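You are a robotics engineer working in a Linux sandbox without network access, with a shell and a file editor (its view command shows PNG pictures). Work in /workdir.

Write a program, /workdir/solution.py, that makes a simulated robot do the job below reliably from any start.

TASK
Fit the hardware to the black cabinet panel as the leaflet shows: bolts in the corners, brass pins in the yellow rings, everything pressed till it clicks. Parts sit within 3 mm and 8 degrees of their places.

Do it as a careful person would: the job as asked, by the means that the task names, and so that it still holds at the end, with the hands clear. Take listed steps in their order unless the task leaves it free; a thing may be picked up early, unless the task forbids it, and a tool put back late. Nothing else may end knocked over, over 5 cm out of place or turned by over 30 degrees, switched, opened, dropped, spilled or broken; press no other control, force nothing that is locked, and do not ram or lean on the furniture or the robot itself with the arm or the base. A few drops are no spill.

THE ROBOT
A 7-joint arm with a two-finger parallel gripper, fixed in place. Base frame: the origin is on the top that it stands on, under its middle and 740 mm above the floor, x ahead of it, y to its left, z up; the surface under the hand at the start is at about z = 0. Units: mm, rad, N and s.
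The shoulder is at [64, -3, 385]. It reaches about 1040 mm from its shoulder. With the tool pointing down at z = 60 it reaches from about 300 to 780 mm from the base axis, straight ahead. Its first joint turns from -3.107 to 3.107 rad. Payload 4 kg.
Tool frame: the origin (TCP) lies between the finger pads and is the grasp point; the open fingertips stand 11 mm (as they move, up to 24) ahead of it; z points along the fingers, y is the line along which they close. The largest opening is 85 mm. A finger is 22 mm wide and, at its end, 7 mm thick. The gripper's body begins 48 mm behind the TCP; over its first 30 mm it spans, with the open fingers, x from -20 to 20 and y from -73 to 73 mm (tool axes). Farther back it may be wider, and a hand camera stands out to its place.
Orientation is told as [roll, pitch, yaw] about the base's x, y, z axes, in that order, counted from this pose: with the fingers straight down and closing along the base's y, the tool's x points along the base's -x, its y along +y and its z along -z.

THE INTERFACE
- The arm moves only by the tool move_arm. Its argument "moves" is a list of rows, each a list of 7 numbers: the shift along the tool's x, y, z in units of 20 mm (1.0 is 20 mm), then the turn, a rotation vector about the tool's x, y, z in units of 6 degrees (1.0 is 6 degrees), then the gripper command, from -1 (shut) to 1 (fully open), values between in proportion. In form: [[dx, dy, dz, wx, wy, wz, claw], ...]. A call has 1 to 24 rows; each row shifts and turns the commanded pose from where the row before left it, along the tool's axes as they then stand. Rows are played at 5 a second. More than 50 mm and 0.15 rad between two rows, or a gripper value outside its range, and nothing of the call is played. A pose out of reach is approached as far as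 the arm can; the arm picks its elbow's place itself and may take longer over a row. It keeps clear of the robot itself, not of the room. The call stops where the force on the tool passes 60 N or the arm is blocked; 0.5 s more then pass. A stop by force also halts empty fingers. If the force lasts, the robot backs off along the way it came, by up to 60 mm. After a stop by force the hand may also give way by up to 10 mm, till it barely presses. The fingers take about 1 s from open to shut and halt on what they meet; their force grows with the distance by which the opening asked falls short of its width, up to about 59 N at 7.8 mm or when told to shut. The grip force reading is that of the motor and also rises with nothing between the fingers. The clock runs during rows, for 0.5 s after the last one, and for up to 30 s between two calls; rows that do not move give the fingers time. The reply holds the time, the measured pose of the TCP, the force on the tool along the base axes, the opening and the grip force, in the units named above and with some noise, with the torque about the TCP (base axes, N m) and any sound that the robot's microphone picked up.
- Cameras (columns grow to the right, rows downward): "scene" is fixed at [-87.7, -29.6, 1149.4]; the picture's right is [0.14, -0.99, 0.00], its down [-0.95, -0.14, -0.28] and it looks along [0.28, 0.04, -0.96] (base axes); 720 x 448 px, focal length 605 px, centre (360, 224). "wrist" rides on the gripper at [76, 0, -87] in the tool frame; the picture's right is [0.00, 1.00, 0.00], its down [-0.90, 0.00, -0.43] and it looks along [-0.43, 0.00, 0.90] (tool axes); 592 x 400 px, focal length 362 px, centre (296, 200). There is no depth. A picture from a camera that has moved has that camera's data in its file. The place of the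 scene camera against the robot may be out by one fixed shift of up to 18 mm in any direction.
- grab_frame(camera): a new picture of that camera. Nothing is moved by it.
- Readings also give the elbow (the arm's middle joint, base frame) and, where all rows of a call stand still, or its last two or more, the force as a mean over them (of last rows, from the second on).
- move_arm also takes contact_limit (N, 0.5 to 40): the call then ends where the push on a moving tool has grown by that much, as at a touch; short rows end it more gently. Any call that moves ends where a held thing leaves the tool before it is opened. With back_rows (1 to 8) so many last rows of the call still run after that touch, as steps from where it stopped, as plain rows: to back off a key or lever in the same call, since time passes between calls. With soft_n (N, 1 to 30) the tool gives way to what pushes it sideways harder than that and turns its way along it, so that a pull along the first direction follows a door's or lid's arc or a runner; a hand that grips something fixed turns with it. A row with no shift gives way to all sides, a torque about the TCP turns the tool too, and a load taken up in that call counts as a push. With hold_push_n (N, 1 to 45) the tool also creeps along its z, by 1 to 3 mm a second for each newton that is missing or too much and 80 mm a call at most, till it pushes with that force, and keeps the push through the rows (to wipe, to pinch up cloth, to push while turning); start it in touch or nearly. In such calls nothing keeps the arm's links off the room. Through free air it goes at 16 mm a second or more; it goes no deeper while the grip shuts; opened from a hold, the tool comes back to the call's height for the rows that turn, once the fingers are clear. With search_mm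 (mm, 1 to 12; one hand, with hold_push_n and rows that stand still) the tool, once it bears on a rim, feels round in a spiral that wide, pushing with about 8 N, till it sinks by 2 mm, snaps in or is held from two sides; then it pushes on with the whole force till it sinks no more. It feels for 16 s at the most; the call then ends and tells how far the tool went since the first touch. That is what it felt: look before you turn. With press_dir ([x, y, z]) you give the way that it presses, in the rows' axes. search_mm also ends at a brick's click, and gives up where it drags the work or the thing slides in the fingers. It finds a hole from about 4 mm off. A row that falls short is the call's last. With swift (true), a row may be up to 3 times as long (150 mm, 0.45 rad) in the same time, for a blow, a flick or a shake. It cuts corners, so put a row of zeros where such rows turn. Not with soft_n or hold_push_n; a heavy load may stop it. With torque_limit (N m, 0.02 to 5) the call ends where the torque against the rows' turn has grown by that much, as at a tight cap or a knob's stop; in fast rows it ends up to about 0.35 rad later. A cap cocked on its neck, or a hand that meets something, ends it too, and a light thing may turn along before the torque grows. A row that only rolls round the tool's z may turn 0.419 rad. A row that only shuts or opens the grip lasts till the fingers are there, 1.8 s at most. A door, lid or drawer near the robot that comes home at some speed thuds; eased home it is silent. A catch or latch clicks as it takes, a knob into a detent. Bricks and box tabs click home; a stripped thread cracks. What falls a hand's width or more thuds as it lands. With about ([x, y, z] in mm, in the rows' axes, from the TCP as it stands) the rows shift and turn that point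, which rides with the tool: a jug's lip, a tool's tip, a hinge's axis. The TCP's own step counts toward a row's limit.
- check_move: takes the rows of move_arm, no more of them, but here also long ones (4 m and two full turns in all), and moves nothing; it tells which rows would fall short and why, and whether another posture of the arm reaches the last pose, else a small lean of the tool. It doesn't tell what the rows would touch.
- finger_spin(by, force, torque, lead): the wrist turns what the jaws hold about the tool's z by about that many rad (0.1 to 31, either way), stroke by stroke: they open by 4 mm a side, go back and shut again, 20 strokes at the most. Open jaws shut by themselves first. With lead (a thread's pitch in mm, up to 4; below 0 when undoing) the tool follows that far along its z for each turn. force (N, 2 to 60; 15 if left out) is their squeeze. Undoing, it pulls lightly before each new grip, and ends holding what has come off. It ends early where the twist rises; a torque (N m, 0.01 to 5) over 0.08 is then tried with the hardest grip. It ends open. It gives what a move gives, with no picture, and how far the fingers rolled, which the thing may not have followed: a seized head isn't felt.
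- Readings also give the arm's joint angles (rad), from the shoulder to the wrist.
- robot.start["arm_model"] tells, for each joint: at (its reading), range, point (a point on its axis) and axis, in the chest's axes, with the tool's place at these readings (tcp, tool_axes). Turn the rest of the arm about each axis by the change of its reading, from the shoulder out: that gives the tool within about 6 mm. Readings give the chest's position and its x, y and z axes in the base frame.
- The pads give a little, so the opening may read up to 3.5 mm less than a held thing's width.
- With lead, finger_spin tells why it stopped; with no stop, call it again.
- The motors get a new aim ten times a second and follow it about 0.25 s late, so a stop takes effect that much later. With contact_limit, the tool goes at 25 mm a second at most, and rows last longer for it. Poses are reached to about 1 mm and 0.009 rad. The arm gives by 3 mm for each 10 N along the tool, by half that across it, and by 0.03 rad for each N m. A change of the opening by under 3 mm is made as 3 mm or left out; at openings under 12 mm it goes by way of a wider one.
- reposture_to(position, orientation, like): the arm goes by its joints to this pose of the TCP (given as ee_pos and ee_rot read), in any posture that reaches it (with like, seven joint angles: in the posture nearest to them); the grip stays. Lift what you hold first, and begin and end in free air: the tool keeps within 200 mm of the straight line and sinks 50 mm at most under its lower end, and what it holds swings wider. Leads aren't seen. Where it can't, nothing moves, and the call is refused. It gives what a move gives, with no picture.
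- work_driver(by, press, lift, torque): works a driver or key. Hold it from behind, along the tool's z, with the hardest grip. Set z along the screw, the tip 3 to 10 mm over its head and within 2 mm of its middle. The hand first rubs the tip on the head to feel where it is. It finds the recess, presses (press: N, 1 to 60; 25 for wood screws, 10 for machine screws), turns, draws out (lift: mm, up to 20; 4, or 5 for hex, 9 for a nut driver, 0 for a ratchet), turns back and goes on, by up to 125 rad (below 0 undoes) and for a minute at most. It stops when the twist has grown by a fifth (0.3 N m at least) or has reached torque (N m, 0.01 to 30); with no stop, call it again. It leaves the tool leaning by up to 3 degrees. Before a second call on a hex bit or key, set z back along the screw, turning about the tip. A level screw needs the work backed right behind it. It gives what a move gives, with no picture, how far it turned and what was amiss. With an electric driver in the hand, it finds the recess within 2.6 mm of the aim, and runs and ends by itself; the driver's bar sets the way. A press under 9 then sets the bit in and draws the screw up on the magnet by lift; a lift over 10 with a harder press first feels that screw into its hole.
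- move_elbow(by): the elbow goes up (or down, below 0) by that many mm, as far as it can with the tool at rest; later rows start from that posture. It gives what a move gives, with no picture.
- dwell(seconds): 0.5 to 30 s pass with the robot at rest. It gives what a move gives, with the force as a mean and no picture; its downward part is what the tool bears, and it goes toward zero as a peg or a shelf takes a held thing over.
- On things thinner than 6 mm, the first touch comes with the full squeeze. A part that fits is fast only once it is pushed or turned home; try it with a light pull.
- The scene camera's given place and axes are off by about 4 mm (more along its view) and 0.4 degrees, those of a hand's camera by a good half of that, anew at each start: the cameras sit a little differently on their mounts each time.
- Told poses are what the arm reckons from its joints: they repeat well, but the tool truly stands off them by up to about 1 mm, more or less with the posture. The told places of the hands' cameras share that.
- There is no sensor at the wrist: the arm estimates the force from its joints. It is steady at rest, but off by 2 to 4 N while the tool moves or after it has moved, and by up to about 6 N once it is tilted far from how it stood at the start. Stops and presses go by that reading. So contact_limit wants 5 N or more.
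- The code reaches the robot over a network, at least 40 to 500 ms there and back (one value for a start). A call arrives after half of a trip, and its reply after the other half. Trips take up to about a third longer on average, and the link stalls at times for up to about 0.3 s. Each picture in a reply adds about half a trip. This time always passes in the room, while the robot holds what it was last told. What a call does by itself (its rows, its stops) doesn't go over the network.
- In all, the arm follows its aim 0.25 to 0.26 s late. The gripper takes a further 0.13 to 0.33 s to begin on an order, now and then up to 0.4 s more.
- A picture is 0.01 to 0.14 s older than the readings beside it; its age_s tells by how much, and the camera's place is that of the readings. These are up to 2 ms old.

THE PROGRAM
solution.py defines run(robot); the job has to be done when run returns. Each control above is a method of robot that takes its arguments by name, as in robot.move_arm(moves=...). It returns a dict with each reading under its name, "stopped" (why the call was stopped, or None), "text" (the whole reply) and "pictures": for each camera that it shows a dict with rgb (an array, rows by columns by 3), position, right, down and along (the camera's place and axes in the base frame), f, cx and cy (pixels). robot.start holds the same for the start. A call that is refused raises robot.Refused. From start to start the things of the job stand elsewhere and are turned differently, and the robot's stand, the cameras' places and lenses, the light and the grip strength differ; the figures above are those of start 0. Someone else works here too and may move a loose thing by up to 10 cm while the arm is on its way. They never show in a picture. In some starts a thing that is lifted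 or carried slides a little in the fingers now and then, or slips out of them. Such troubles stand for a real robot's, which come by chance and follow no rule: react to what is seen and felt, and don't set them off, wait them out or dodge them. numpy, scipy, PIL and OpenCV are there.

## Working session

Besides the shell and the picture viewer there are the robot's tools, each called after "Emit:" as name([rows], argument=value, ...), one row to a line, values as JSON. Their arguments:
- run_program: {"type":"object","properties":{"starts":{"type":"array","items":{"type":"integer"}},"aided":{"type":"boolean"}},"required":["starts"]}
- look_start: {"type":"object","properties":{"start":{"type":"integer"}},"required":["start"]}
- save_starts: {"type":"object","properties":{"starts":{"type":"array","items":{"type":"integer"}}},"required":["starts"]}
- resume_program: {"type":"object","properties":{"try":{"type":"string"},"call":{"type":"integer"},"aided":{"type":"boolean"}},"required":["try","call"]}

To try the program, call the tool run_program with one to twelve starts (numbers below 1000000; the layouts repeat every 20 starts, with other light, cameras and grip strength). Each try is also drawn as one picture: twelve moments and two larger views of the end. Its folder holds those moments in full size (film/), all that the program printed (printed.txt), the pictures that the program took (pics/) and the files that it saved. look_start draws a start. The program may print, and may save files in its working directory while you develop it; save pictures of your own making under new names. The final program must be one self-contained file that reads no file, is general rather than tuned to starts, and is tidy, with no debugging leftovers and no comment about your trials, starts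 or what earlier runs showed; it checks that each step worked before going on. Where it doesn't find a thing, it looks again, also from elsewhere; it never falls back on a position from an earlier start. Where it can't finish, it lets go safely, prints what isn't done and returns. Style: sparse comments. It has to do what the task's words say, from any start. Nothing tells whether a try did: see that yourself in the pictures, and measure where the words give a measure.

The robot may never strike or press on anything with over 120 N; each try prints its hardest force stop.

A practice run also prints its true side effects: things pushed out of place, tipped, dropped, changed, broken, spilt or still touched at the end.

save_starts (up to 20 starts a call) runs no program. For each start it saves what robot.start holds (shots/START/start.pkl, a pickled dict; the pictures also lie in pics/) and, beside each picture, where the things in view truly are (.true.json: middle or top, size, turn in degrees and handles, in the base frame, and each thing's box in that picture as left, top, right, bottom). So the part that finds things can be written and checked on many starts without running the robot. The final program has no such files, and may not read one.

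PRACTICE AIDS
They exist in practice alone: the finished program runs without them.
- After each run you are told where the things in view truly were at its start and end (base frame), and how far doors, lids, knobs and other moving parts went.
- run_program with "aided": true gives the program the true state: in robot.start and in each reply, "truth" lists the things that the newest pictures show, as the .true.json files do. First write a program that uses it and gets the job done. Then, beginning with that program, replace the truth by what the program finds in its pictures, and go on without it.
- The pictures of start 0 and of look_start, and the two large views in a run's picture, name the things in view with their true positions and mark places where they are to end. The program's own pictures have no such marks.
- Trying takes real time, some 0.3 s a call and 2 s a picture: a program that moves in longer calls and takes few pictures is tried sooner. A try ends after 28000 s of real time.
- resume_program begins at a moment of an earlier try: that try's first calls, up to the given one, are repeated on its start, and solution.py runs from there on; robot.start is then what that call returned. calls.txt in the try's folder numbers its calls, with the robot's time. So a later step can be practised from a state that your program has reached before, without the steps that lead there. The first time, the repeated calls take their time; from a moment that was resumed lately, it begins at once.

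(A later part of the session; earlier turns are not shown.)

Emit:
run_program(starts=[312,308,314,319,302,309], aided=true)

```text
start 312: the program ran to its end; ended at 6415 s after 4092 calls; force stops 0; side effects: none; picture: runs/026_start312/film.png
truly, at the start (base frame, mm): wooden dowel middle [185.0, 265.0, 30.0], turned -90.0 degrees; wooden dowel middle [173.0, 298.0, 19.0], turned 7.0 degrees; wooden dowel middle [346.0, 125.0, 19.0], turned -82.0 degrees; wooden dowel middle [181.0, -29.0, 19.0], turned -24.0 degrees; connecting bolt middle [245.0, 265.0, 39.0], turned -90.0 degrees; connecting bolt middle [245.0, 220.0, 39.0], turned -90.0 degrees; connecting bolt middle [245.0, 175.0, 39.0], turned -90.0 degrees; connecting bolt middle [245.0, 130.0, 39.0], turned -90.0 degrees; brass shelf pin middle [391.0, 274.0, 20.0], turned 127.0 degrees; brass shelf pin middle [155.0, 274.0, 20.0], turned 99.0 degrees; back panel clip middle [310.0, 185.0, 31.0], turned -90.0 degrees; back panel clip middle [310.0, 128.0, 31.0], turned -90.0 degrees; cross plate middle [185.0, -410.0, 27.0], turned -90.0 degrees; cross plate middle [144.0, -505.0, 25.0], turned -73.0 degrees; door hinge middle [301.0, -410.0, 28.0], turned -90.0 degrees; door hinge middle [305.0, -557.0, 26.0], turned -107.0 degrees
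truly, at the end (base frame, mm): wooden dowel middle [292.0, 57.0, 36.0], turned 12.0 degrees; wooden dowel middle [292.0, -321.0, 37.0], turned -134.0 degrees; wooden dowel middle [352.0, -321.0, 36.0], turned -106.0 degrees; connecting bolt middle [404.0, -321.0, 46.0], turned 43.0 degrees; connecting bolt middle [240.0, 57.0, 45.0], turned -119.0 degrees; connecting bolt middle [404.0, 57.0, 45.0], turned -135.0 degrees; connecting bolt middle [240.0, -321.0, 46.0], turned -92.0 degrees; brass shelf pin middle [117.0, -117.0, 5.0], turned -95.0 degrees; brass shelf pin middle [239.0, -132.0, 36.0], turned -15.0 degrees; back panel clip middle [430.0, -22.0, 37.0], turned -90.0 degrees; back panel clip middle [430.0, -187.0, 37.0], turned -90.0 degrees; cross plate middle [239.0, -254.0, 33.0], turned 90.0 degrees; cross plate middle [239.0, -10.0, 33.0], turned 90.0 degrees; door hinge middle [210.0, -11.0, 43.0], turned -90.0 degrees; door hinge middle [210.0, -254.0, 43.0], turned -90.0 degrees; hinge cover middle [350.0, -134.0, 38.0], turned -120.0 degrees
dowel: dropped on purpose
dowel: the part is not where it was
dowel: the part is not where it was
bolt: the part is not where it was
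bolt: dropped on purpose
bolt: dropped on purpose
bolt: the fingers met something
bolt: the fingers met something
bolt: the fingers met something
pin: dropped on purpose
clip: dropped on purpose
clip: dropped on purpose
plate: dropped on purpose
plate: dropped on purpose
hinge: dropped on purpose
hinge: dropped on purpose
hinge cover: dropped on purpose
hinge cover: dropped on purpose
hinge cover: the part does not go in
hinge cover: the part does not go in
hinge cover: the part does not go in
hinge cover: the part does not go in
hinge cover: the part does not go in
hinge cover: the part does not go in
Not done: pin 2, hinge cover 2, hanger 1, hanger cover 1

start 308: the program ran to its end; ended at 8569 s after 3932 calls; force stops 0; side effects: none; picture: runs/026_start308/film.png
truly, at the start (base frame, mm): connecting bolt middle [245.0, 265.0, 39.0], turned -90.0 degrees; connecting bolt middle [245.0, 220.0, 39.0], turned -90.0 degrees; connecting bolt middle [245.0, 175.0, 39.0], turned -90.0 degrees; connecting bolt middle [245.0, 130.0, 39.0], turned -90.0 degrees; back panel clip middle [342.0, 188.0, 22.0], turned -102.0 degrees; back panel clip middle [344.0, 120.0, 22.0], turned -45.0 degrees; cross plate middle [185.0, -410.0, 27.0], turned -90.0 degrees; cross plate middle [305.0, -585.0, 21.0], turned 47.0 degrees; door hinge middle [282.0, -439.0, 26.0], turned 44.0 degrees; door hinge middle [169.0, -597.0, 11.0], turned 64.0 degrees; hinge cover middle [423.0, -410.0, 32.0], turned -90.0 degrees; hinge cover middle [423.0, -510.0, 32.0], turned -90.0 degrees; wall hanger middle [460.0, 270.0, 32.0], turned 67.0 degrees; hanger cover middle [405.0, 150.0, 25.0], turned -90.0 degrees; hardware leaflet middle [598.0, -117.0, 133.0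], turned -93.0 degrees; cabinet panel middle [330.0, -130.0, 24.0], turned -90.0 degrees
truly, at the end (base frame, mm): wooden dowel middle [291.0, -320.0, 45.0], turned -75.0 degrees; connecting bolt middle [239.0, -319.0, 55.0], turned 74.0 degrees; connecting bolt middle [239.0, 58.0, 45.0], turned -120.0 degrees; connecting bolt middle [403.0, 58.0, 45.0], turned -135.0 degrees; brass shelf pin middle [238.0, -131.0, 41.0], turned 44.0 degrees; back panel clip middle [429.0, -21.0, 39.0], turned 90.0 degrees; cross plate middle [238.0, -253.0, 41.0], turned -90.0 degrees; cross plate middle [238.0, -9.0, 35.0], turned -90.0 degrees; door hinge middle [209.0, -9.0, 45.0], turned -90.0 degrees; door hinge middle [209.0, -253.0, 51.0], turned -90.0 degrees; hinge cover middle [355.0, -199.0, 49.0], turned 90.0 degrees; hinge cover middle [238.0, -8.0, 58.0], turned 90.0 degrees; wall hanger middle [595.0, 396.0, 18.0], turned 55.0 degrees; hanger cover middle [406.0, 149.0, 25.0], turned -90.0 degrees; cabinet panel middle [331.0, -131.0, 29.0], turned -90.0 degrees; hardware kit board middle [305.0, -130.0, 15.0], turned -90.0 degrees
dowel: dropped on purpose
bolt: the part is not where it was
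bolt: dropped on purpose
bolt: the part is not where it was
bolt: the part is not where it was
pin: dropped on purpose
clip: dropped on purpose
clip: the fingers did not find the part
clip: the part has shifted in the fingers
plate: dropped on purpose
plate: dropped on purpose
plate: the part has shifted in the fingers
hinge: the part has slipped out
hinge: dropped on purpose
hinge cover: dropped on purpose
hinge cover: dropped on purpose
hinge cover: the part does not go in
hinge cover: the part is not where it was
hinge cover: the part does not go in
hinge cover: the fingers met something
hinge cover: the fingers met something
hinge cover: the fingers met something
hinge cover: the fingers met something
hinge cover: the fingers met something
hinge cover: the part does not go in
hinge cover: the part does not go in
hinge cover: the part does not go in
hinge cover: the fingers met something
hanger: the part has slipped out
hanger: the part is not where it was
bolt: the part is not where it was
hinge cover: the fingers met something
hinge cover: the fingers met something
hinge cover: the fingers met something
hinge cover: the part is not where it was
Not done: bolt 4, hinge cover 2, hanger 1, hanger cover 1

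start 314: the program ran to its end; ended at 5852 s after 2495 calls; force stops 2, the hardest at 60 N; side effects: none; picture: runs/026_start314/film.png
truly, at the start (base frame, mm): wooden dowel middle [346.0, 526.0, 19.0], turned 60.0 degrees; wooden dowel middle [248.0, 600.0, 19.0], turned 13.0 degrees; connecting bolt middle [245.0, 565.0, 39.0], turned -90.0 degrees; connecting bolt middle [245.0, 520.0, 39.0], turned -90.0 degrees; brass shelf pin middle [383.0, 523.0, 20.0], turned -20.0 degrees; brass shelf pin middle [455.0, 481.0, 20.0], turned 48.0 degrees; back panel clip middle [310.0, 485.0, 31.0], turned -90.0 degrees; back panel clip middle [347.0, 449.0, 22.0], turned -92.0 degrees; cross plate middle [199.0, -298.0, 10.0], turned -93.0 degrees; cross plate middle [104.0, -269.0, 10.0], turned 18.0 degrees; door hinge middle [301.0, -110.0, 28.0], turned -90.0 degrees; hinge cover middle [423.0, -110.0, 32.0], turned -90.0 degrees; hinge cover middle [423.0, -210.0, 32.0], turned -90.0 degrees; wall hanger middle [432.0, 580.0, 29.0], turned 79.0 degrees; hanger cover middle [405.0, 450.0, 25.0], turned -90.0 degrees; hardware leaflet middle [613.0, 72.0, 133.0], turned -90.0 degrees
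truly, at the end (base frame, mm): wooden dowel middle [291.0, 359.0, 35.0], turned -165.0 degrees; wooden dowel middle [351.0, 359.0, 36.0], turned -15.0 degrees; connecting bolt middle [403.0, 359.0, 46.0], turned -105.0 degrees; connecting bolt middle [239.0, 360.0, 46.0], turned -105.0 degrees; brass shelf pin middle [396.0, 170.0, 36.0], turned -26.0 degrees; back panel clip middle [429.0, 280.0, 37.0], turned 90.0 degrees; cross plate middle [238.0, 293.0, 33.0], turned -90.0 degrees; door hinge middle [209.0, 293.0, 43.0], turned -90.0 degrees; hinge cover middle [423.0, -110.0, 32.0], turned -90.0 degrees; hinge cover middle [238.0, 293.0, 56.0], turned 90.0 degrees; wall hanger middle [423.0, 451.0, 52.0], turned 100.0 degrees; hanger cover middle [405.0, 450.0, 25.0], turned -90.0 degrees; cabinet panel middle [330.0, 171.0, 24.0], turned -90.0 degrees; hardware kit board middle [305.0, 170.0, 15.0], turned -90.0 degrees; hardware leaflet middle [613.0, 72.0, 133.0], turned -90.0 degrees
dowel: dropped on purpose
dowel: dropped on purpose
bolt: dropped on purpose
pin: dropped on purpose
clip: dropped on purpose
clip: the part has slipped out
clip: dropped on purpose
plate: dropped on purpose
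plate: dropped on purpose
hinge: dropped on purpose
hinge: dropped on purpose
hinge: the part is not where it was
hinge cover: dropped on purpose
hanger: dropped on purpose
Not done: hinge 2, hinge cover 2, hanger 1, hanger cover 1

start 319: the program ran to its end; ended at 5610 s after 2639 calls; force stops 2, the hardest at 60 N; side effects: none; picture: runs/026_start319/film.png
truly, at the start (base frame, mm): wooden dowel middle [447.0, 400.0, 19.0], turned 0.0 degrees; wooden dowel middle [319.0, 448.0, 19.0], turned 41.0 degrees; wooden dowel middle [345.0, 323.0, 19.0], turned -16.0 degrees; back panel clip middle [310.0, 335.0, 31.0], turned -90.0 degrees; back panel clip middle [390.0, 247.0, 22.0], turned 116.0 degrees; cross plate middle [103.0, -400.0, 10.0], turned -157.0 degrees; door hinge middle [301.0, -260.0, 28.0], turned -90.0 degrees; door hinge middle [311.0, -426.0, 21.0], turned 164.0 degrees; hinge cover middle [423.0, -260.0, 32.0], turned -90.0 degrees; hinge cover middle [423.0, -360.0, 32.0], turned -90.0 degrees; wall hanger middle [485.0, 444.0, 18.0], turned -81.0 degrees; hanger cover middle [405.0, 300.0, 25.0], turned -90.0 degrees; hardware leaflet middle [598.0, -4.0, 133.0], turned -93.0 degrees; cabinet panel middle [330.0, 20.0, 24.0], turned -90.0 degrees; hardware kit board middle [305.0, 20.0, 15.0], turned -90.0 degrees
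truly, at the end (base frame, mm): wooden dowel middle [291.0, -169.0, 36.0], turned -45.0 degrees; wooden dowel middle [351.0, -169.0, 36.0], turned -29.0 degrees; brass shelf pin middle [238.0, 20.0, 37.0], turned 15.0 degrees; brass shelf pin middle [397.0, 20.0, 36.0], turned -75.0 degrees; back panel clip middle [429.0, 130.0, 37.0], turned 90.0 degrees; back panel clip middle [429.0, -35.0, 37.0], turned 90.0 degrees; cross plate middle [-34.0, -359.0, 10.0], turned 64.0 degrees; cross plate middle [238.0, 142.0, 33.0], turned -90.0 degrees; door hinge middle [301.0, -260.0, 28.0], turned -90.0 degrees; door hinge middle [209.0, 142.0, 43.0], turned -90.0 degrees; hinge cover middle [238.0, 142.0, 56.0], turned -90.0 degrees; wall hanger middle [418.0, -116.0, 37.0], turned -90.0 degrees; hanger cover middle [397.0, -115.0, 43.0], turned -90.0 degrees; cabinet panel middle [331.0, 20.0, 24.0], turned -90.0 degrees; hardware kit board middle [305.0, 20.0, 15.0], turned -90.0 degrees; hardware leaflet middle [598.0, -4.0, 133.0], turned -93.0 degrees
dowel: dropped on purpose
dowel: dropped on purpose
dowel: the part is not where it was
bolt: the part has moved
bolt: dropped on purpose
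bolt: the fingers met something
pin: the part does not go in
clip: dropped on purpose
clip: dropped on purpose
clip: the fingers met something
clip: the fingers did not find the part
plate: dropped on purpose
hinge: dropped on purpose
hinge cover: dropped on purpose
hanger: dropped on purpose
hanger cover: dropped on purpose
Not done: plate 2, hinge 2, hinge cover 2

start 302: the program ran to its end; ended at 4701 s after 2538 calls; force stops 0; side effects: none; picture: runs/026_start302/film.png
truly, at the start (base frame, mm): wooden dowel middle [322.0, 447.0, 19.0], turned 50.0 degrees; wooden dowel middle [185.0, 370.0, 30.0], turned -90.0 degrees; wooden dowel middle [181.0, 125.0, 19.0], turned -41.0 degrees; wooden dowel middle [185.0, 280.0, 30.0], turned -90.0 degrees; connecting bolt middle [245.0, 415.0, 39.0], turned -90.0 degrees; connecting bolt middle [245.0, 370.0, 39.0], turned -90.0 degrees; connecting bolt middle [245.0, 325.0, 39.0], turned -90.0 degrees; connecting bolt middle [245.0, 280.0, 39.0], turned -90.0 degrees; brass shelf pin middle [191.0, 482.0, 5.0], turned -140.0 degrees; brass shelf pin middle [488.0, 315.0, 5.0], turned -65.0 degrees; back panel clip middle [310.0, 335.0, 31.0], turned -90.0 degrees; back panel clip middle [360.0, 252.0, 22.0], turned -23.0 degrees; cross plate middle [143.0, -442.0, 10.0], turned -51.0 degrees; cross plate middle [133.0, -355.0, 17.0], turned -161.0 degrees; door hinge middle [289.0, -427.0, 21.0], turned -153.0 degrees; hinge cover middle [423.0, -260.0, 32.0], turned -90.0 degrees
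truly, at the end (base frame, mm): wooden dowel middle [290.0, 209.0, 36.0], turned 30.0 degrees; wooden dowel middle [350.0, 209.0, 36.0], turned -44.0 degrees; connecting bolt middle [402.0, 209.0, 46.0], turned 74.0 degrees; connecting bolt middle [238.0, 209.0, 45.0], turned 105.0 degrees; connecting bolt middle [402.0, -169.0, 45.0], turned 131.0 degrees; brass shelf pin middle [237.0, 20.0, 36.0], turned -105.0 degrees; back panel clip middle [428.0, -35.0, 37.0], turned -91.0 degrees; cross plate middle [237.0, 142.0, 33.0], turned 90.0 degrees; cross plate middle [237.0, -102.0, 33.0], turned 90.0 degrees; door hinge middle [208.0, -102.0, 43.0], turned -90.0 degrees; door hinge middle [208.0, 142.0, 43.0], turned -90.0 degrees; hinge cover middle [237.0, 142.0, 56.0], turned 90.0 degrees; hinge cover middle [237.0, -102.0, 56.0], turned 90.0 degrees; wall hanger middle [417.0, -115.0, 37.0], turned -90.0 degrees; hanger cover middle [396.0, -115.0, 43.0], turned -90.0 degrees; hardware kit board middle [305.0, 20.0, 15.0], turned -90.0 degrees
dowel: the part has slipped out
bolt: dropped on purpose
bolt: the fingers met something
pin: dropped on purpose
clip: dropped on purpose
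clip: dropped on purpose
plate: dropped on purpose
plate: dropped on purpose
hinge: dropped on purpose
hinge: dropped on purpose
hinge: there is no free way
hinge cover: dropped on purpose
hinge cover: dropped on purpose
hanger: dropped on purpose
hanger cover: dropped on purpose
Not done: pin 2

start 309: the program ran to its end; ended at 7845 s after 3494 calls; force stops 2, the hardest at 60 N; side effects: none; picture: runs/026_start309/film.png
truly, at the start (base frame, mm): wooden dowel middle [187.0, 618.0, 4.0], turned 89.0 degrees; wooden dowel middle [132.0, 578.0, 4.0], turned 167.0 degrees; wooden dowel middle [364.0, 401.0, 19.0], turned -53.0 degrees; wooden dowel middle [430.0, 387.0, 19.0], turned -91.0 degrees; brass shelf pin middle [397.0, 515.0, 20.0], turned 73.0 degrees; back panel clip middle [350.0, 482.0, 22.0], turned 83.0 degrees; back panel clip middle [310.0, 428.0, 31.0], turned -90.0 degrees; door hinge middle [301.0, -110.0, 28.0], turned -90.0 degrees; door hinge middle [272.0, -186.0, 26.0], turned 94.0 degrees; hinge cover middle [423.0, -110.0, 32.0], turned -90.0 degrees; hinge cover middle [423.0, -210.0, 32.0], turned -90.0 degrees; wall hanger middle [488.0, 603.0, 18.0], turned -37.0 degrees; hanger cover middle [405.0, 450.0, 25.0], turned -90.0 degrees; hardware leaflet middle [591.0, 89.0, 133.0], turned -90.0 degrees; cabinet panel middle [330.0, 170.0, 24.0], turned -90.0 degrees; hardware kit board middle [305.0, 170.0, 15.0], turned -90.0 degrees
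truly, at the end (base frame, mm): wooden dowel middle [291.0, -19.0, 36.0], turned 87.0 degrees; connecting bolt middle [238.0, -19.0, 45.0], turned -150.0 degrees; brass shelf pin middle [238.0, 170.0, 36.0], turned 30.0 degrees; back panel clip middle [429.0, 115.0, 37.0], turned 90.0 degrees; back panel clip middle [429.0, 280.0, 37.0], turned -91.0 degrees; cross plate middle [238.0, 48.0, 33.0], turned -90.0 degrees; cross plate middle [238.0, 292.0, 33.0], turned 90.0 degrees; door hinge middle [209.0, 292.0, 43.0], turned -90.0 degrees; door hinge middle [208.0, 48.0, 43.0], turned -90.0 degrees; hinge cover middle [238.0, 292.0, 56.0], turned 90.0 degrees; hinge cover middle [238.0, 48.0, 56.0], turned -91.0 degrees; wall hanger middle [418.0, 35.0, 37.0], turned -90.0 degrees; hanger cover middle [397.0, 35.0, 43.0], turned -90.0 degrees; cabinet panel middle [331.0, 170.0, 24.0], turned -90.0 degrees; hardware kit board middle [305.0, 170.0, 15.0], turned -90.0 degrees; hardware leaflet middle [591.0, 89.0, 133.0], turned -90.0 degrees
dowel: the part has slipped out
dowel: dropped on purpose
dowel: the fingers did not find the part
dowel: dropped on purpose
bolt: dropped on purpose
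bolt: the part is not where it was
bolt: the fingers met something
pin: dropped on purpose
pin: the fingers met something
pin: the fingers met something
pin: the fingers met something
pin: dropped on purpose
clip: dropped on purpose
clip: there is no free way
clip: there is no free way
clip: there is no free way
clip: there is no free way
clip: there is no free way
clip: there is no free way
clip: there is no free way
clip: there is no free way
clip: dropped on purpose
plate: dropped on purpose
plate: dropped on purpose
plate: the fingers did not find the part
plate: the fingers did not find the part
hinge: dropped on purpose
hinge: dropped on purpose
hinge cover: dropped on purpose
hanger: dropped on purpose
hanger cover: dropped on purpose
bolt: dropped on purpose
bolt: the part is not where it was
hinge: there is no free way
hinge cover: dropped on purpose
Not done: bolt 3
```

```bash
cd /workdir; ls; ls runs; wc -l src/*; df -h . | tail -1
```

```text
dev
mk.sh
pics
runs
shots
solution.py
src
src_v1
src_v2
src_v5
start0
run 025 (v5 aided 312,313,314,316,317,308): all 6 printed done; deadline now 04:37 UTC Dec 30
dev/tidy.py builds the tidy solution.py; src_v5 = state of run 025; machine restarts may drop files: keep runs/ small
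002_start1
003_start2
004_start0
005_start0
006_start0
007_start0
008_start0
009_start0
010_start0
011_start0
012_start0
013_start0
014_start0
015_start1
015_start2
016_start100
016_start103
016_start104
016_start105
016_start106
016_start107
016_start108
016_start109
016_start110
017_start123
017_start135
018_start200
018_start201
018_start202
018_start203
018_start204
018_start205
018_start206
018_start207
018_start208
018_start209
019_start210
019_start211
019_start212
019_start213
019_start214
019_start215
019_start216
019_start217
019_start218
019_start219
020_start220
020_start225
021_start227
022_start240
022_start241
022_start243
022_start244
023_start261
023_start262
023_start265
023_start266
023_start269
023_start270
023_start275
023_start278
024_start282
024_start287
024_start288
024_start289
024_start291
024_start299
025_start308
025_start312
025_start313
025_start314
025_start316
025_start317
026_start302
026_start308
026_start309
026_start312
026_start314
026_start319
    89 src/a_head.py
    63 src/b_kin.py
    67 src/c_solid.py
    91 src/d_view.py
   127 src/e_panel.py
   153 src/f_shape.py
   154 src/g_kinds.py
   235 src/h_arm.py
   370 src/i_find.py
   204 src/j_bench.py
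   302 src/k_grasp.py
   267 src/l_work.py
   167 src/m_job.py
  2289 total
/dev/vda        252G  5.9G   76G   8% /
```

```bash
cd /workdir; cat src/a_head.py src/b_kin.py src/c_solid.py src/d_view.py src/g_kinds.py
```

```text
"""Fits the cabinet hardware to the panel in the leaflet's order."""
import contextlib
import itertools

import cv2
import numpy as np
from scipy import ndimage
from scipy.optimize import least_squares
from scipy.spatial import ConvexHull, cKDTree
from scipy.spatial.transform import Rotation

DEG = np.pi / 180
EX, EY, EZ = np.eye(3)
DOWN = np.diag([-1.0, 1.0, -1.0])


class Trouble(Exception):
    """A step did not work out."""


# ---------------------------------------------------------------- geometry

def unit(v):
    v = np.asarray(v, float)
    return v / np.linalg.norm(v, axis=-1, keepdims=True)


def turn(w):
    return cv2.Rodrigues(np.asarray(w, float))[0]


def turn_of(R):
    return Rotation.from_matrix(R).as_rotvec()


def wrap(a):
    return (a + np.pi) % (2 * np.pi) - np.pi


def pose(p=(0, 0, 0), R=None):
    T = np.eye(4)
    T[:3, 3] = p
    if R is not None:
        T[:3, :3] = R
    return T


def flat(x, y, z, yaw=0.0):
    return pose((x, y, z), turn(EZ * yaw))


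def inv(T):
    return pose(-T[:3, :3].T @ T[:3, 3], T[:3, :3].T)


def carry(T, points):
    return np.asarray(points, float) @ T[:3, :3].T + T[:3, 3]


def shifted(T, d):
    return pose(T[:3, 3] + d, T[:3, :3])


def nudged(T, step):
    """T shifted by step[:3] and turned about its own origin by step[3:]."""
    return pose(T[:3, 3] + step[:3], turn(step[3:]) @ T[:3, :3])


def apart(A, B):
    return np.linalg.norm(A[:3, 3] - B[:3, 3]), np.linalg.norm(turn_of(A[:3, :3].T @ B[:3, :3]))


def between(A, B, t):
    w = turn_of(A[:3, :3].T @ B[:3, :3])
    return pose(A[:3, 3] * (1 - t) + B[:3, 3] * t, A[:3, :3] @ turn(w * t))


def heading(v):
    return np.arctan2(v[1], v[0])


def cheapest(options, count):
    return sorted((option for option in options if np.isfinite(option[0])), key=lambda option: option[0])[:count]


def tool_axes(yaw, lean=0.0):
    """Fingers down, camera on the side opposite to yaw; a positive lean raises the camera."""
    return turn(EZ * yaw) @ turn(EY * lean) @ DOWN


# ---------------------------------------------------------------- the arm

class Kinematics:
    """Joint angles of the arm with its elbow up, good to a few degrees."""

    def __init__(self, start):
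        model = start["arm_model"]
        chest = np.array(start["chest position"], float)
        self.frame = np.eye(4)
        self.at = np.array(model["at"])
        self.points = np.array(model["point"]) + chest
        self.axes = unit(model["axis"])
        axes = Rotation.from_matrix(np.array(model["tool_axes"]).T).as_matrix()
        self.tool = pose(np.array(model["tcp"]) + chest, axes)
        self.zero, points, self.zero_axes = self.chain(np.zeros(7))
        self.shoulder = np.array([points[0][0], points[0][1], points[1][2]])
        self.upper = points[3][2] - points[1][2]
        self.fore = points[5][2] - points[3][2]
        self.hand = self.zero[2, 3] - points[5][2]
        self.signs = np.sign(self.zero_axes[np.arange(7), [2, 1, 2, 1, 2, 1, 2]])

    def chain(self, q):
        T, points, axes = np.eye(4), [], []
        for point, axis, angle in zip(self.points, self.axes, q - self.at):
            points.append(carry(T, point))
            axes.append(T[:3, :3] @ axis)
            R = turn(axis * angle)
            T = T @ pose(point - R @ point, R)
        return T @ self.tool, np.array(points), np.array(axes)

    def forward(self, q):
        return inv(self.frame) @ self.chain(q)[0]

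    def solve(self, T):
        """The joint angles for a tool pose, or None if it is out of reach."""
        T = self.frame @ T
        w = T[:3, 3] - self.hand * T[:3, 2] - self.shoulder
        c = (w @ w - self.upper ** 2 - self.fore ** 2) / (2 * self.upper * self.fore)
        if not np.cos(2.48) < c < np.cos(0.25) or np.hypot(w[0], w[1]) < 120:
            return None
        elbow = np.arccos(c)
        lift = np.arctan2(np.hypot(w[0], w[1]), w[2]) - np.arctan2(
            self.fore * np.sin(elbow), self.upper + self.fore * c)
        W = (turn(EZ * heading(w)) @ turn(EY * (lift + elbow))).T @ T[:3, :3] @ self.zero[:3, :3].T
        twist, bend = np.arctan2(W[1, 2], W[0, 2]), np.arccos(np.clip(W[2, 2], -1, 1))
        roll = np.arctan2(W[1, 0] - W[0, 1], W[0, 0] + W[1, 1])
        if abs(twist) > (2.1 if bend > 0.35 else np.pi / 2):
            twist, bend = wrap(twist + np.pi), -bend
        twist *= min(1.0, abs(bend) / 0.15)
        return np.array([heading(w), lift, 0, elbow, twist, bend, wrap(roll - twist)]) * self.signs

    def strain(self, T):
        """0 for an easy pose, rising toward the joints' ends, infinite past them."""
        q = self.solve(T)
        if q is None:
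            return np.inf
        q = np.abs(q)
        room = np.array([2.9 - q[0], 2.48 - q[3], q[3] - 0.25, 1.97 - q[5], 2.9 - q[6]])
        if room.min() < 0:
            return np.inf
        return float(np.sum(np.clip(1 - room / [0.3, 0.08, 0.4, 0.25, 0.4], 0, 1) ** 2) + 0.1 * q[4] ** 2)


# ---------------------------------------------------------------- clearance

def block(x0, x1, y0, y1, z0, z1):
    """A box as its frame; the last row holds its half sizes."""
    B = pose(((x0 + x1) / 2, (y0 + y1) / 2, (z0 + z1) / 2))
    B[3, :3] = abs(x1 - x0) / 2, abs(y1 - y0) / 2, abs(z1 - z0) / 2
    return B


def placed(T, boxes):
    boxes = np.array(boxes, float).reshape(-1, 4, 4)
    boxes[:, :3] = T[:3, :3] @ boxes[:, :3]
    boxes[:, :3, 3] += T[:3, 3]
    return boxes


def nearby(boxes, point, reach):
    outside = np.abs(np.einsum("bi,bij->bj", point - boxes[:, :3, 3], boxes[:, :3, :3])) - boxes[:, 3, :3]
    return boxes[np.linalg.norm(np.maximum(outside, 0), axis=1) < reach]


def clearances(A, B, shifts, cap):
    """The least gap between two sets of boxes for each shift of the first; below 0 they overlap."""
    d = B[None, :, :3, 3] - A[:, None, :3, 3]
    outside = np.abs(np.einsum("abi,bij->abj", d, B[:, :3, :3])) - B[None, :, 3, :3]
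    rough = np.linalg.norm(np.maximum(outside, 0), axis=2) - np.linalg.norm(A[:, 3, :3], axis=1)[:, None]
    i, j = np.nonzero(rough < cap + np.linalg.norm(shifts, axis=1).max())
    if not len(i):
        return np.full(len(shifts), float(cap))
    a, b = A[i, :3, :3].transpose(0, 2, 1), B[j, :3, :3].transpose(0, 2, 1)
    axes = np.concatenate([a, b, np.cross(a[:, :, None], b[:, None]).reshape(-1, 9, 3)], axis=1)
    length = np.linalg.norm(axes, axis=2, keepdims=True)
    axes = np.where(length > 0.05, axes / np.maximum(length, 0.05), a[:, :1])
    sizes = np.abs(axes @ A[i, :3, :3]) @ A[i, 3, :3, None] + np.abs(axes @ B[j, :3, :3]) @ B[j, 3, :3, None]
    gaps = np.abs(axes @ d[i, j, :, None] - axes @ shifts.T) - sizes
    return np.minimum(gaps.max(axis=1).min(axis=0), cap)


def clearance(A, B, cap=30.0):
    return float(clearances(A, B, np.zeros((1, 3)), cap)[0])


CAMERA = pose((75.6, 0, -87.45), turn(EY * -25.47 * DEG) @ turn(EZ * 90 * DEG))


def tip_reach(gap):
    return float(np.interp(gap, [0, 8, 18, 28, 42, 60, 85], [24.0, 24.3, 24.3, 23.6, 22.0, 18.7, 11.0]))


def finger_boxes(gap):
    tip, y = tip_reach(gap), gap / 2
    return np.array([block(-w, w, s * y, s * (y + t), tip - back, tip - front) for s in (1, -1)
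                     for w, t, front, back in ((11, 7, 0, 19), (9, 12.5, 5, 19), (12, 14, 19, 38))])


def body_boxes(gap):
    tip, y = tip_reach(gap), gap / 2
    return np.array([block(-19, 19, s * max(y - 10, 0), s * (y + 30), -48, tip - 38) for s in (1, -1)] + [
        block(-20, 20, -73, 73, -78, -48), block(-38, 38, -50, 50, -145, -78), block(-47, 47, -47, 47, -355, -145),
        block(20, 70, -15, 15, -140, -95), block(40, 90, -46, 46, -200, -140),
        placed(CAMERA, block(-22, 22, -22, 22, -26, 2))[0]])


ROBOT_STAND = np.array([block(-90, 127, -134, 224, 68, 102), block(-90, 90, -90, 90, 0, 70),
                        block(-122, 122, -45, 45, 0, 70), block(-45, 45, -122, 122, 0, 70),
                        block(5, 115, -55, 55, 100, 440), block(-85, 5, 125, 215, 100, 1200)])


# ---------------------------------------------------------------- pictures

CORNERS = np.array(list(itertools.product((-1.0, 1.0), repeat=3)))


def corners_of(boxes):
    return (CORNERS * boxes[:, None, 3, :3]) @ boxes[:, :3, :3].transpose(0, 2, 1) + boxes[:, None, :3, 3]


def sample(image, uv):
    """Bilinear values of an image at any array of pixel places."""
    uv = np.asarray(uv, np.float32)
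    rows = uv.reshape(-1, uv.shape[-2], 2)
    parts = [cv2.remap(image, rows[i:i + 30000], None, cv2.INTER_LINEAR, borderMode=cv2.BORDER_REPLICATE)
             for i in range(0, len(rows), 30000)]
    return np.concatenate(parts).reshape(uv.shape[:-1] + image.shape[2:])


class View:
    """A wrist picture with the camera's pose and the pixels that the fingers leave free."""

    def __init__(self, picture, gap):
        self.rgb = np.asarray(picture["rgb"], np.uint8)
        axes = np.array([picture["right"], picture["down"], picture["along"]], float).T
        self.told = pose(picture["position"], Rotation.from_matrix(axes).as_matrix())
        self.f = float(picture["f"])
        self.centre = np.array([picture["cx"], picture["cy"]]) - 0.5
        self.gap = gap
        self.soft = cv2.GaussianBlur(self.rgb.astype(np.float32), (0, 0), 0.6)
        light = self.soft.mean(axis=2)
        red, green, blue = cv2.split(cv2.GaussianBlur(self.soft, (0, 0), 0.55))
        tones = np.dstack([light, 1.5 * (red - green), 1.5 * (green - blue)])
        dx, dy = (cv2.Scharr(tones, -1, *order) / 32 for order in ((1, 0), (0, 1)))
        xx, xy, yy = (dx * dx).sum(axis=2), (dx * dy).sum(axis=2), (dy * dy).sum(axis=2)
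        noise = 2.0 * float(np.sqrt(np.percentile((xx + yy)[::3, ::3], 40))) + 0.025 * cv2.GaussianBlur(light, (0, 0), 3)
        # The squared slope of the picture, as a vector at twice the slope's angle.
        self.slopes = np.dstack([xx - yy, 2 * xy]) / (noise[..., None] + 1e-3) ** 2
        self.settle(np.eye(4), np.eye(4))

    def settle(self, frame, mount):
        """Takes the camera's pose into the given frame, corrected for how it sits on its mount."""
        self.C = CAMERA @ mount
        free = np.full(self.rgb.shape[:2], 255, np.uint8)
        tip, y = tip_reach(self.gap), self.gap / 2 + 0.7
        links = [block(-w, w, s * y, s * (y + thick), tip - back, tip - front) for s in (1, -1)
                 for w, thick, front, back in ((11, 7.5, 2, 42), (8, 15, 5, 42), (15, 31, 42, 70))]
        for box in corners_of(np.array(links)):
            self.paint(free, box, 0)
        free = cv2.erode(free, np.ones((7, 7) if self.gap > 70 else (3, 1), np.uint8))
        self.free = np.pad(free[3:-3, 3:-3], 3) > 0
        self.C = inv(frame) @ self.told @ mount
        self.furniture = None
        return self

    def ignore(self, boxes):
        """Leaves out the pixels that show these boxes."""
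        free = self.free.astype(np.uint8)
        for box in corners_of(boxes):
            ahead = (box - self.eye) @ self.C[:3, 2] - 10
            cuts = [(box[i] * ahead[j] - box[j] * ahead[i]) / (ahead[j] - ahead[i])
                    for i in range(8) for j in range(8) if ahead[i] > 0 > ahead[j]]
            if ahead.max() > 0:
                self.paint(free, np.array([*box[ahead > 0], *cuts]), 0)
        self.free = free > 0
        return self

    @property
    def eye(self):
        return self.C[:3, 3]

    def project(self, points):
        p = (np.asarray(points, float) - self.C[:3, 3]) @ self.C[:3, :3]
        return p[..., :2] * (self.f / np.maximum(p[..., 2:], 5.0)) + self.centre

    def on_level(self, uv, z):
        """Where the rays through these pixels meet the level z."""
        d = (np.asarray(uv, float) - self.centre) / self.f @ self.C[:3, :2].T + self.C[:3, 2]
        return self.eye + d * ((z - self.eye[2]) / np.minimum(d[..., 2:], -1e-3))

    def shows(self, uv):
        u, v = np.moveaxis(np.clip(np.round(uv), 0, np.array(self.free.shape[::-1]) - 1).astype(int), -1, 0)
        return self.free[v, u]

    def sees(self, points):
        return self.shows(self.project(points))

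    def paint(self, image, points, value):
        uv = np.clip(self.project(points), -5000, 5000)
        cv2.fillConvexPoly(image, cv2.convexHull(np.round(uv * 8).astype(np.int32)), value, shift=3)


# ---------------------------------------------------------------- the kit
# A part's own frame lies at the level of the panel's top when the part is fitted.

def peg(x, y, radius, depth):
    return turned(x, y, (-depth, radius - 1), (1 - depth, radius), (0, radius))


def disc(x, y, z, radius, sides=12):
    return turned(x, y, (z, radius), sides=sides), EZ


def window(x0, x1, y, z):
    return np.array([(x0, -y, z), (x1, -y, z), (x1, y, z), (x0, y, z)]), EZ


def cap(x, y, wall, foot, ceiling, top):
    """The pieces of a hollow cover but for its wall toward +y."""
    return [slab(-x, x, -y, y, ceiling, top), slab(wall - x, x - wall, -y, wall - y, foot, ceiling),
            slab(-x, wall - x, -y, y, foot, ceiling), slab(x - wall, x, -y, y, foot, ceiling)]


def mirrored(outline):
    return [(x, s * y) for x, y in outline for s in (1, -1)]


SHAPES = {
    "dowel": Shape([turned(0, 0, (-12, 2.8), (-10.8, 3.9), (16.8, 3.9), (18, 2.8))]),
    "bolt": Shape([peg(0, 0, 3.9, 10), turned(0, 0, (0, 4.9), (1.6, 4.9)), turned(0, 0, (1.6, 3.9), (25.7, 3.9)),
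                   turned(0, 0, (25.7, 1.8), (29.3, 1.8)),
                   turned(0, 0, (29.3, 2.3), (30.6, 3.7), (33.6, 3.7), (34.6, 2.7))]),
    "pin": Shape([peg(0, 0, 2.3, 9), turned(0, 0, (0, 4.9), (1.3, 4.9)), turned(0, 0, (1.3, 3.9), (13, 3.9), (14, 2.9))]),
    "clip": Shape([slab(-14, 14, -7, 7, 0, 16.2), peg(-8, 0, 2.3, 9), peg(8, 0, 2.3, 9)],
                  [window(2.2, 9.7, 4.3, 16.2), window(-9.7, -2.2, 4.3, 16.2)]),
    "plate": Shape([prism([(s * x, y) for x, y in mirrored([(20, 9), (22, 8.6), (23.7, 7.5), (24.8, 5.9), (25.2, 4)])
                           for s in (1, -1)], 0, 3.8),
                    slab(-6, 6, -20, 20, 0, 10.5, 1.5), peg(-16, 0, 3.8, 10), peg(16, 0, 3.8, 10)],
                   [disc(-16, 0, 4.3, 3.6), disc(16, 0, 4.3, 3.6)]),
    "hinge": Shape([slab(-9, 9, -23.4, 25.8, 4, 18), slab(-5, 5, -13, 13, 18, 22, 1.3),
                    np.array([(x, y, z) for x in (-8.5, 8.5)
                              for y, z in ((-23.4, 18), (-38.2, 16.6), (-53.6, 11.5), (-53.6, 6), (-23.4, 4.2))]),
                    turned(0, -66.8, (-2.5, 17.5), (9.3, 17.5), sides=24), slab(-6, 6, -66.7, -53.6, 8, 11)]
                   + [prism([(s * x, y - 70.8) for x, y in mirrored([(16, 8.5), (26.2, 7.5), (28.7, 6.2), (29.7, 3.5)])],
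                            8, 9.5) for s in (1, -1)],
                   [disc(0, -66.8, 9.3, 15.8, 24), disc(-24, -70.8, 9.5, 2), disc(24, -70.8, 9.5, 2), disc(0, 20, 18, 2.8)]),
    "hinge cover": Shape(cap(8.7, 16.8, 3.2, 18, 22.6, 26.8) + [slab(-5.5, 5.5, 13.6, 16.8, 18, 22.6)]),
    "hanger": Shape([slab(-18, 18, -26, 26, 0, 18.5, 2), peg(0, -16, 4.8, 10), peg(0, 16, 4.8, 10),
                     slab(-6, 6, 26, 66.2, 6, 8.5), slab(-16, 6, 66.2, 68.8, 3, 13)]),
    "hanger cover": Shape(cap(20.8, 28.8, 2.5, 1, 18.6, 21) + [slab(-9.2, 9.2, 26.3, 28.8, 14.5, 18.6)]
                          + [slab(s * 9.2, s * 18.3, 26.3, 28.8, 1, 18.6) for s in (1, -1)]),
}


def tilted(axis, *angles):
    return [turn(axis * a * DEG) for a in angles]


class Kind:
    """A sort of part: its colour, the ways it can lie, its homes on the board and its places on the panel."""

    def __init__(self, name, colour, twin, lies, homes, places):
        self.name, self.colour, self.twin = name, colour, twin
        self.shape = SHAPES[name]
        self.lies = lies
        self.homes = [flat(*home) for home in homes]
        self.places = [flat(x, y, PANEL) for x, y in places]
        self.round = name in ("dowel", "bolt", "pin")
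        self.hollow = name.endswith("cover")
        self.all_lies = [turn(EX * tilt * DEG) @ turn(EZ * spin) for tilt in range(0, 181, 12 if self.round else 22)
                         for spin in np.linspace(0, np.pi if twin else 2 * np.pi, endpoint=False, num=1 if self.round
                                                 else int((8 if twin else 16) * np.sin(tilt * DEG) + 1))]

    def stands(self, T, seats, height=11.0):
        """Whether a part at T stands on one of the seats, or up to a height over it."""
        upright = abs(T[2, 2]) if self.round and self.twin else T[2, 2]
        offs = [carry(T, self.shape.middle) - carry(seat, self.shape.middle) for seat in seats]
        return upright > 0.93 and any(np.hypot(*off[:2]) < 3.5 and -3 < off[2] < height for off in offs)

    def started(self, place):
        """The ways in which a part may stand on a place before it has clicked in."""
        poses = [shifted(place, EZ * z) for z in (1, 4, 7)]
        if self.name == "hinge":
            poses.append(place @ pose(self.shape.middle, turn(EX * 14 * DEG)) @ pose(-self.shape.middle))
        return poses

    def resting(self, lie, x, y, level, yaw):
        """The pose of the part as it lies on a level with its middle over a point."""
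        R = turn(EZ * yaw) @ lie
        middle = R @ self.shape.middle
        return pose((x - middle[0], y - middle[1], level - (self.shape.corners @ R[2]).min()), R)


PALE, WOOD, BRASS, TEAL, METAL = range(5)
ROW = (-395, -350, -305, -260)
KINDS = [
    Kind("dowel", WOOD, True, tilted(EX, 90), [(x, -145, RACK) for x in ROW],
         [(-189, -40), (-189, 20), (189, -40), (189, 20)]),
    Kind("bolt", METAL, False, tilted(EX, 92), [(x, -85, RACK) for x in ROW],
         [(-189, -92), (-189, 72), (189, -92), (189, 72)]),
    Kind("pin", BRASS, False, tilted(EX, 94.5), [(-400, -20, RACK), (-362, -20, RACK)], []),
    Kind("clip", PALE, True, tilted(EX, 90, 0, 180) + tilted(EY, 90), [(-315, -20, RACK), (-258, -20, RACK)],
         [(-110, 98), (55, 98)]),
    Kind("plate", METAL, True, tilted(EX, 0, 31, 90) + tilted(EY, 47),
         [(280, -145, RACK), (380, -145, RACK)], [(-122, -93), (122, -93)]),
    Kind("hinge", METAL, False, tilted(EX, -4.5, 172) + tilted(EY, 77, -77), [(280, -0.5, 18.7), (380, -0.5, 18.7)],
         [(-122, -93), (122, -93)]),
    Kind("hinge cover", TEAL, True, tilted(EY, 0, 90, 180), [(280, 93, 9.5), (380, 93, 9.5)], [(-122, -93), (122, -93)]),
    Kind("hanger", PALE, False, tilted(EY, 0, 35, -35, 90, -90, 180), [(-380, 60, RACK)], [(135, 66)]),
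    Kind("hanger cover", PALE, False, tilted(EY, 0, 180), [(-280, 75, 14.5)], [(135, 66)]),
]
PIN = KINDS[2]
RESTS_ON = {"hinge": "plate", "hinge cover": "hinge", "hanger cover": "hanger"}

FLOORS = np.array([block(-1200, 1200, -900, 900, -60, TABLE), block(-440, 440, -190, 140, 0, BOARD),
                   block(-200, 200, -130, 130, 0, PANEL)])
RACKS = np.array([block(-412, -243, -157, -133, 0, RACK), block(-412, -243, -97, -73, 0, RACK),
                  block(-417, -239, -32, -8, 0, RACK), block(-392, -368, 34, 86, 0, RACK),
                  block(-297, -263, 50, 100, 0, 21)]
                 + [block(x - a, x + a, y - b, y + b, 0, z) for x in (280, 380) for y, a, b, z in (
                     (-145, 24, 9, RACK), (0, 8, 23, 22.5), (0, 5, 19, 28), (93, 8, 15, 27.5), (93, 4, 12, 31))]
                 + [block(s * x0, s * x1, t * y0, t * y1, 0, 25) for s in (1, -1) for t in (1, -1)
                    for x0, x1, y0, y1 in ((200, 209, 102, 130), (173, 209, 130, 139), (0, 25, 130, 139), (200, 209, 0, 25))])
FURNITURE = np.concatenate([FLOORS, RACKS])
FIXED = Shape([*corners_of(FURNITURE[1:])], [(slab(-200, 200, 109, 114, PANEL, PANEL)[[0, 1, 3, 2]], EZ)], 2.5)
TABLE_TOP = (-565, -340), (560, 300)
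WALL = np.array([block(-900, -605, -900, 900, 0, 1500)])
# The holes in the panel and in the racks, as x, y and radius.
BORES = np.array([*HOLES, *[(*carry(home, piece.mean(axis=0))[:2], np.ptp(piece[:, 0]) / 2) for kind in KINDS
                            for home in kind.homes for piece in kind.shape.pieces if piece[:, 2].min() < -8]])


def ground(points, boxes=FURNITURE):
    """The height of the furniture under the points."""
    over = (np.abs(points[..., None, :2] - boxes[:, :2, 3]) < boxes[:, 3, :2]).all(axis=-1)
    return (over * (boxes[:, 2, 3] + boxes[:, 3, 2])).max(axis=-1)


def nearest_level(z):
    return min((TABLE, BOARD, RACK, PANEL), key=lambda level: abs(level - z))


class Part:
    def __init__(self, kind, T, score=0.0):
        self.kind, self.T, self.score = kind, T, score
        self.fitted = False

    @property
    def middle(self):
        return carry(self.T, self.kind.shape.middle)

    @property
    def boxes(self):
        return placed(self.T, self.kind.shape.boxes)
```

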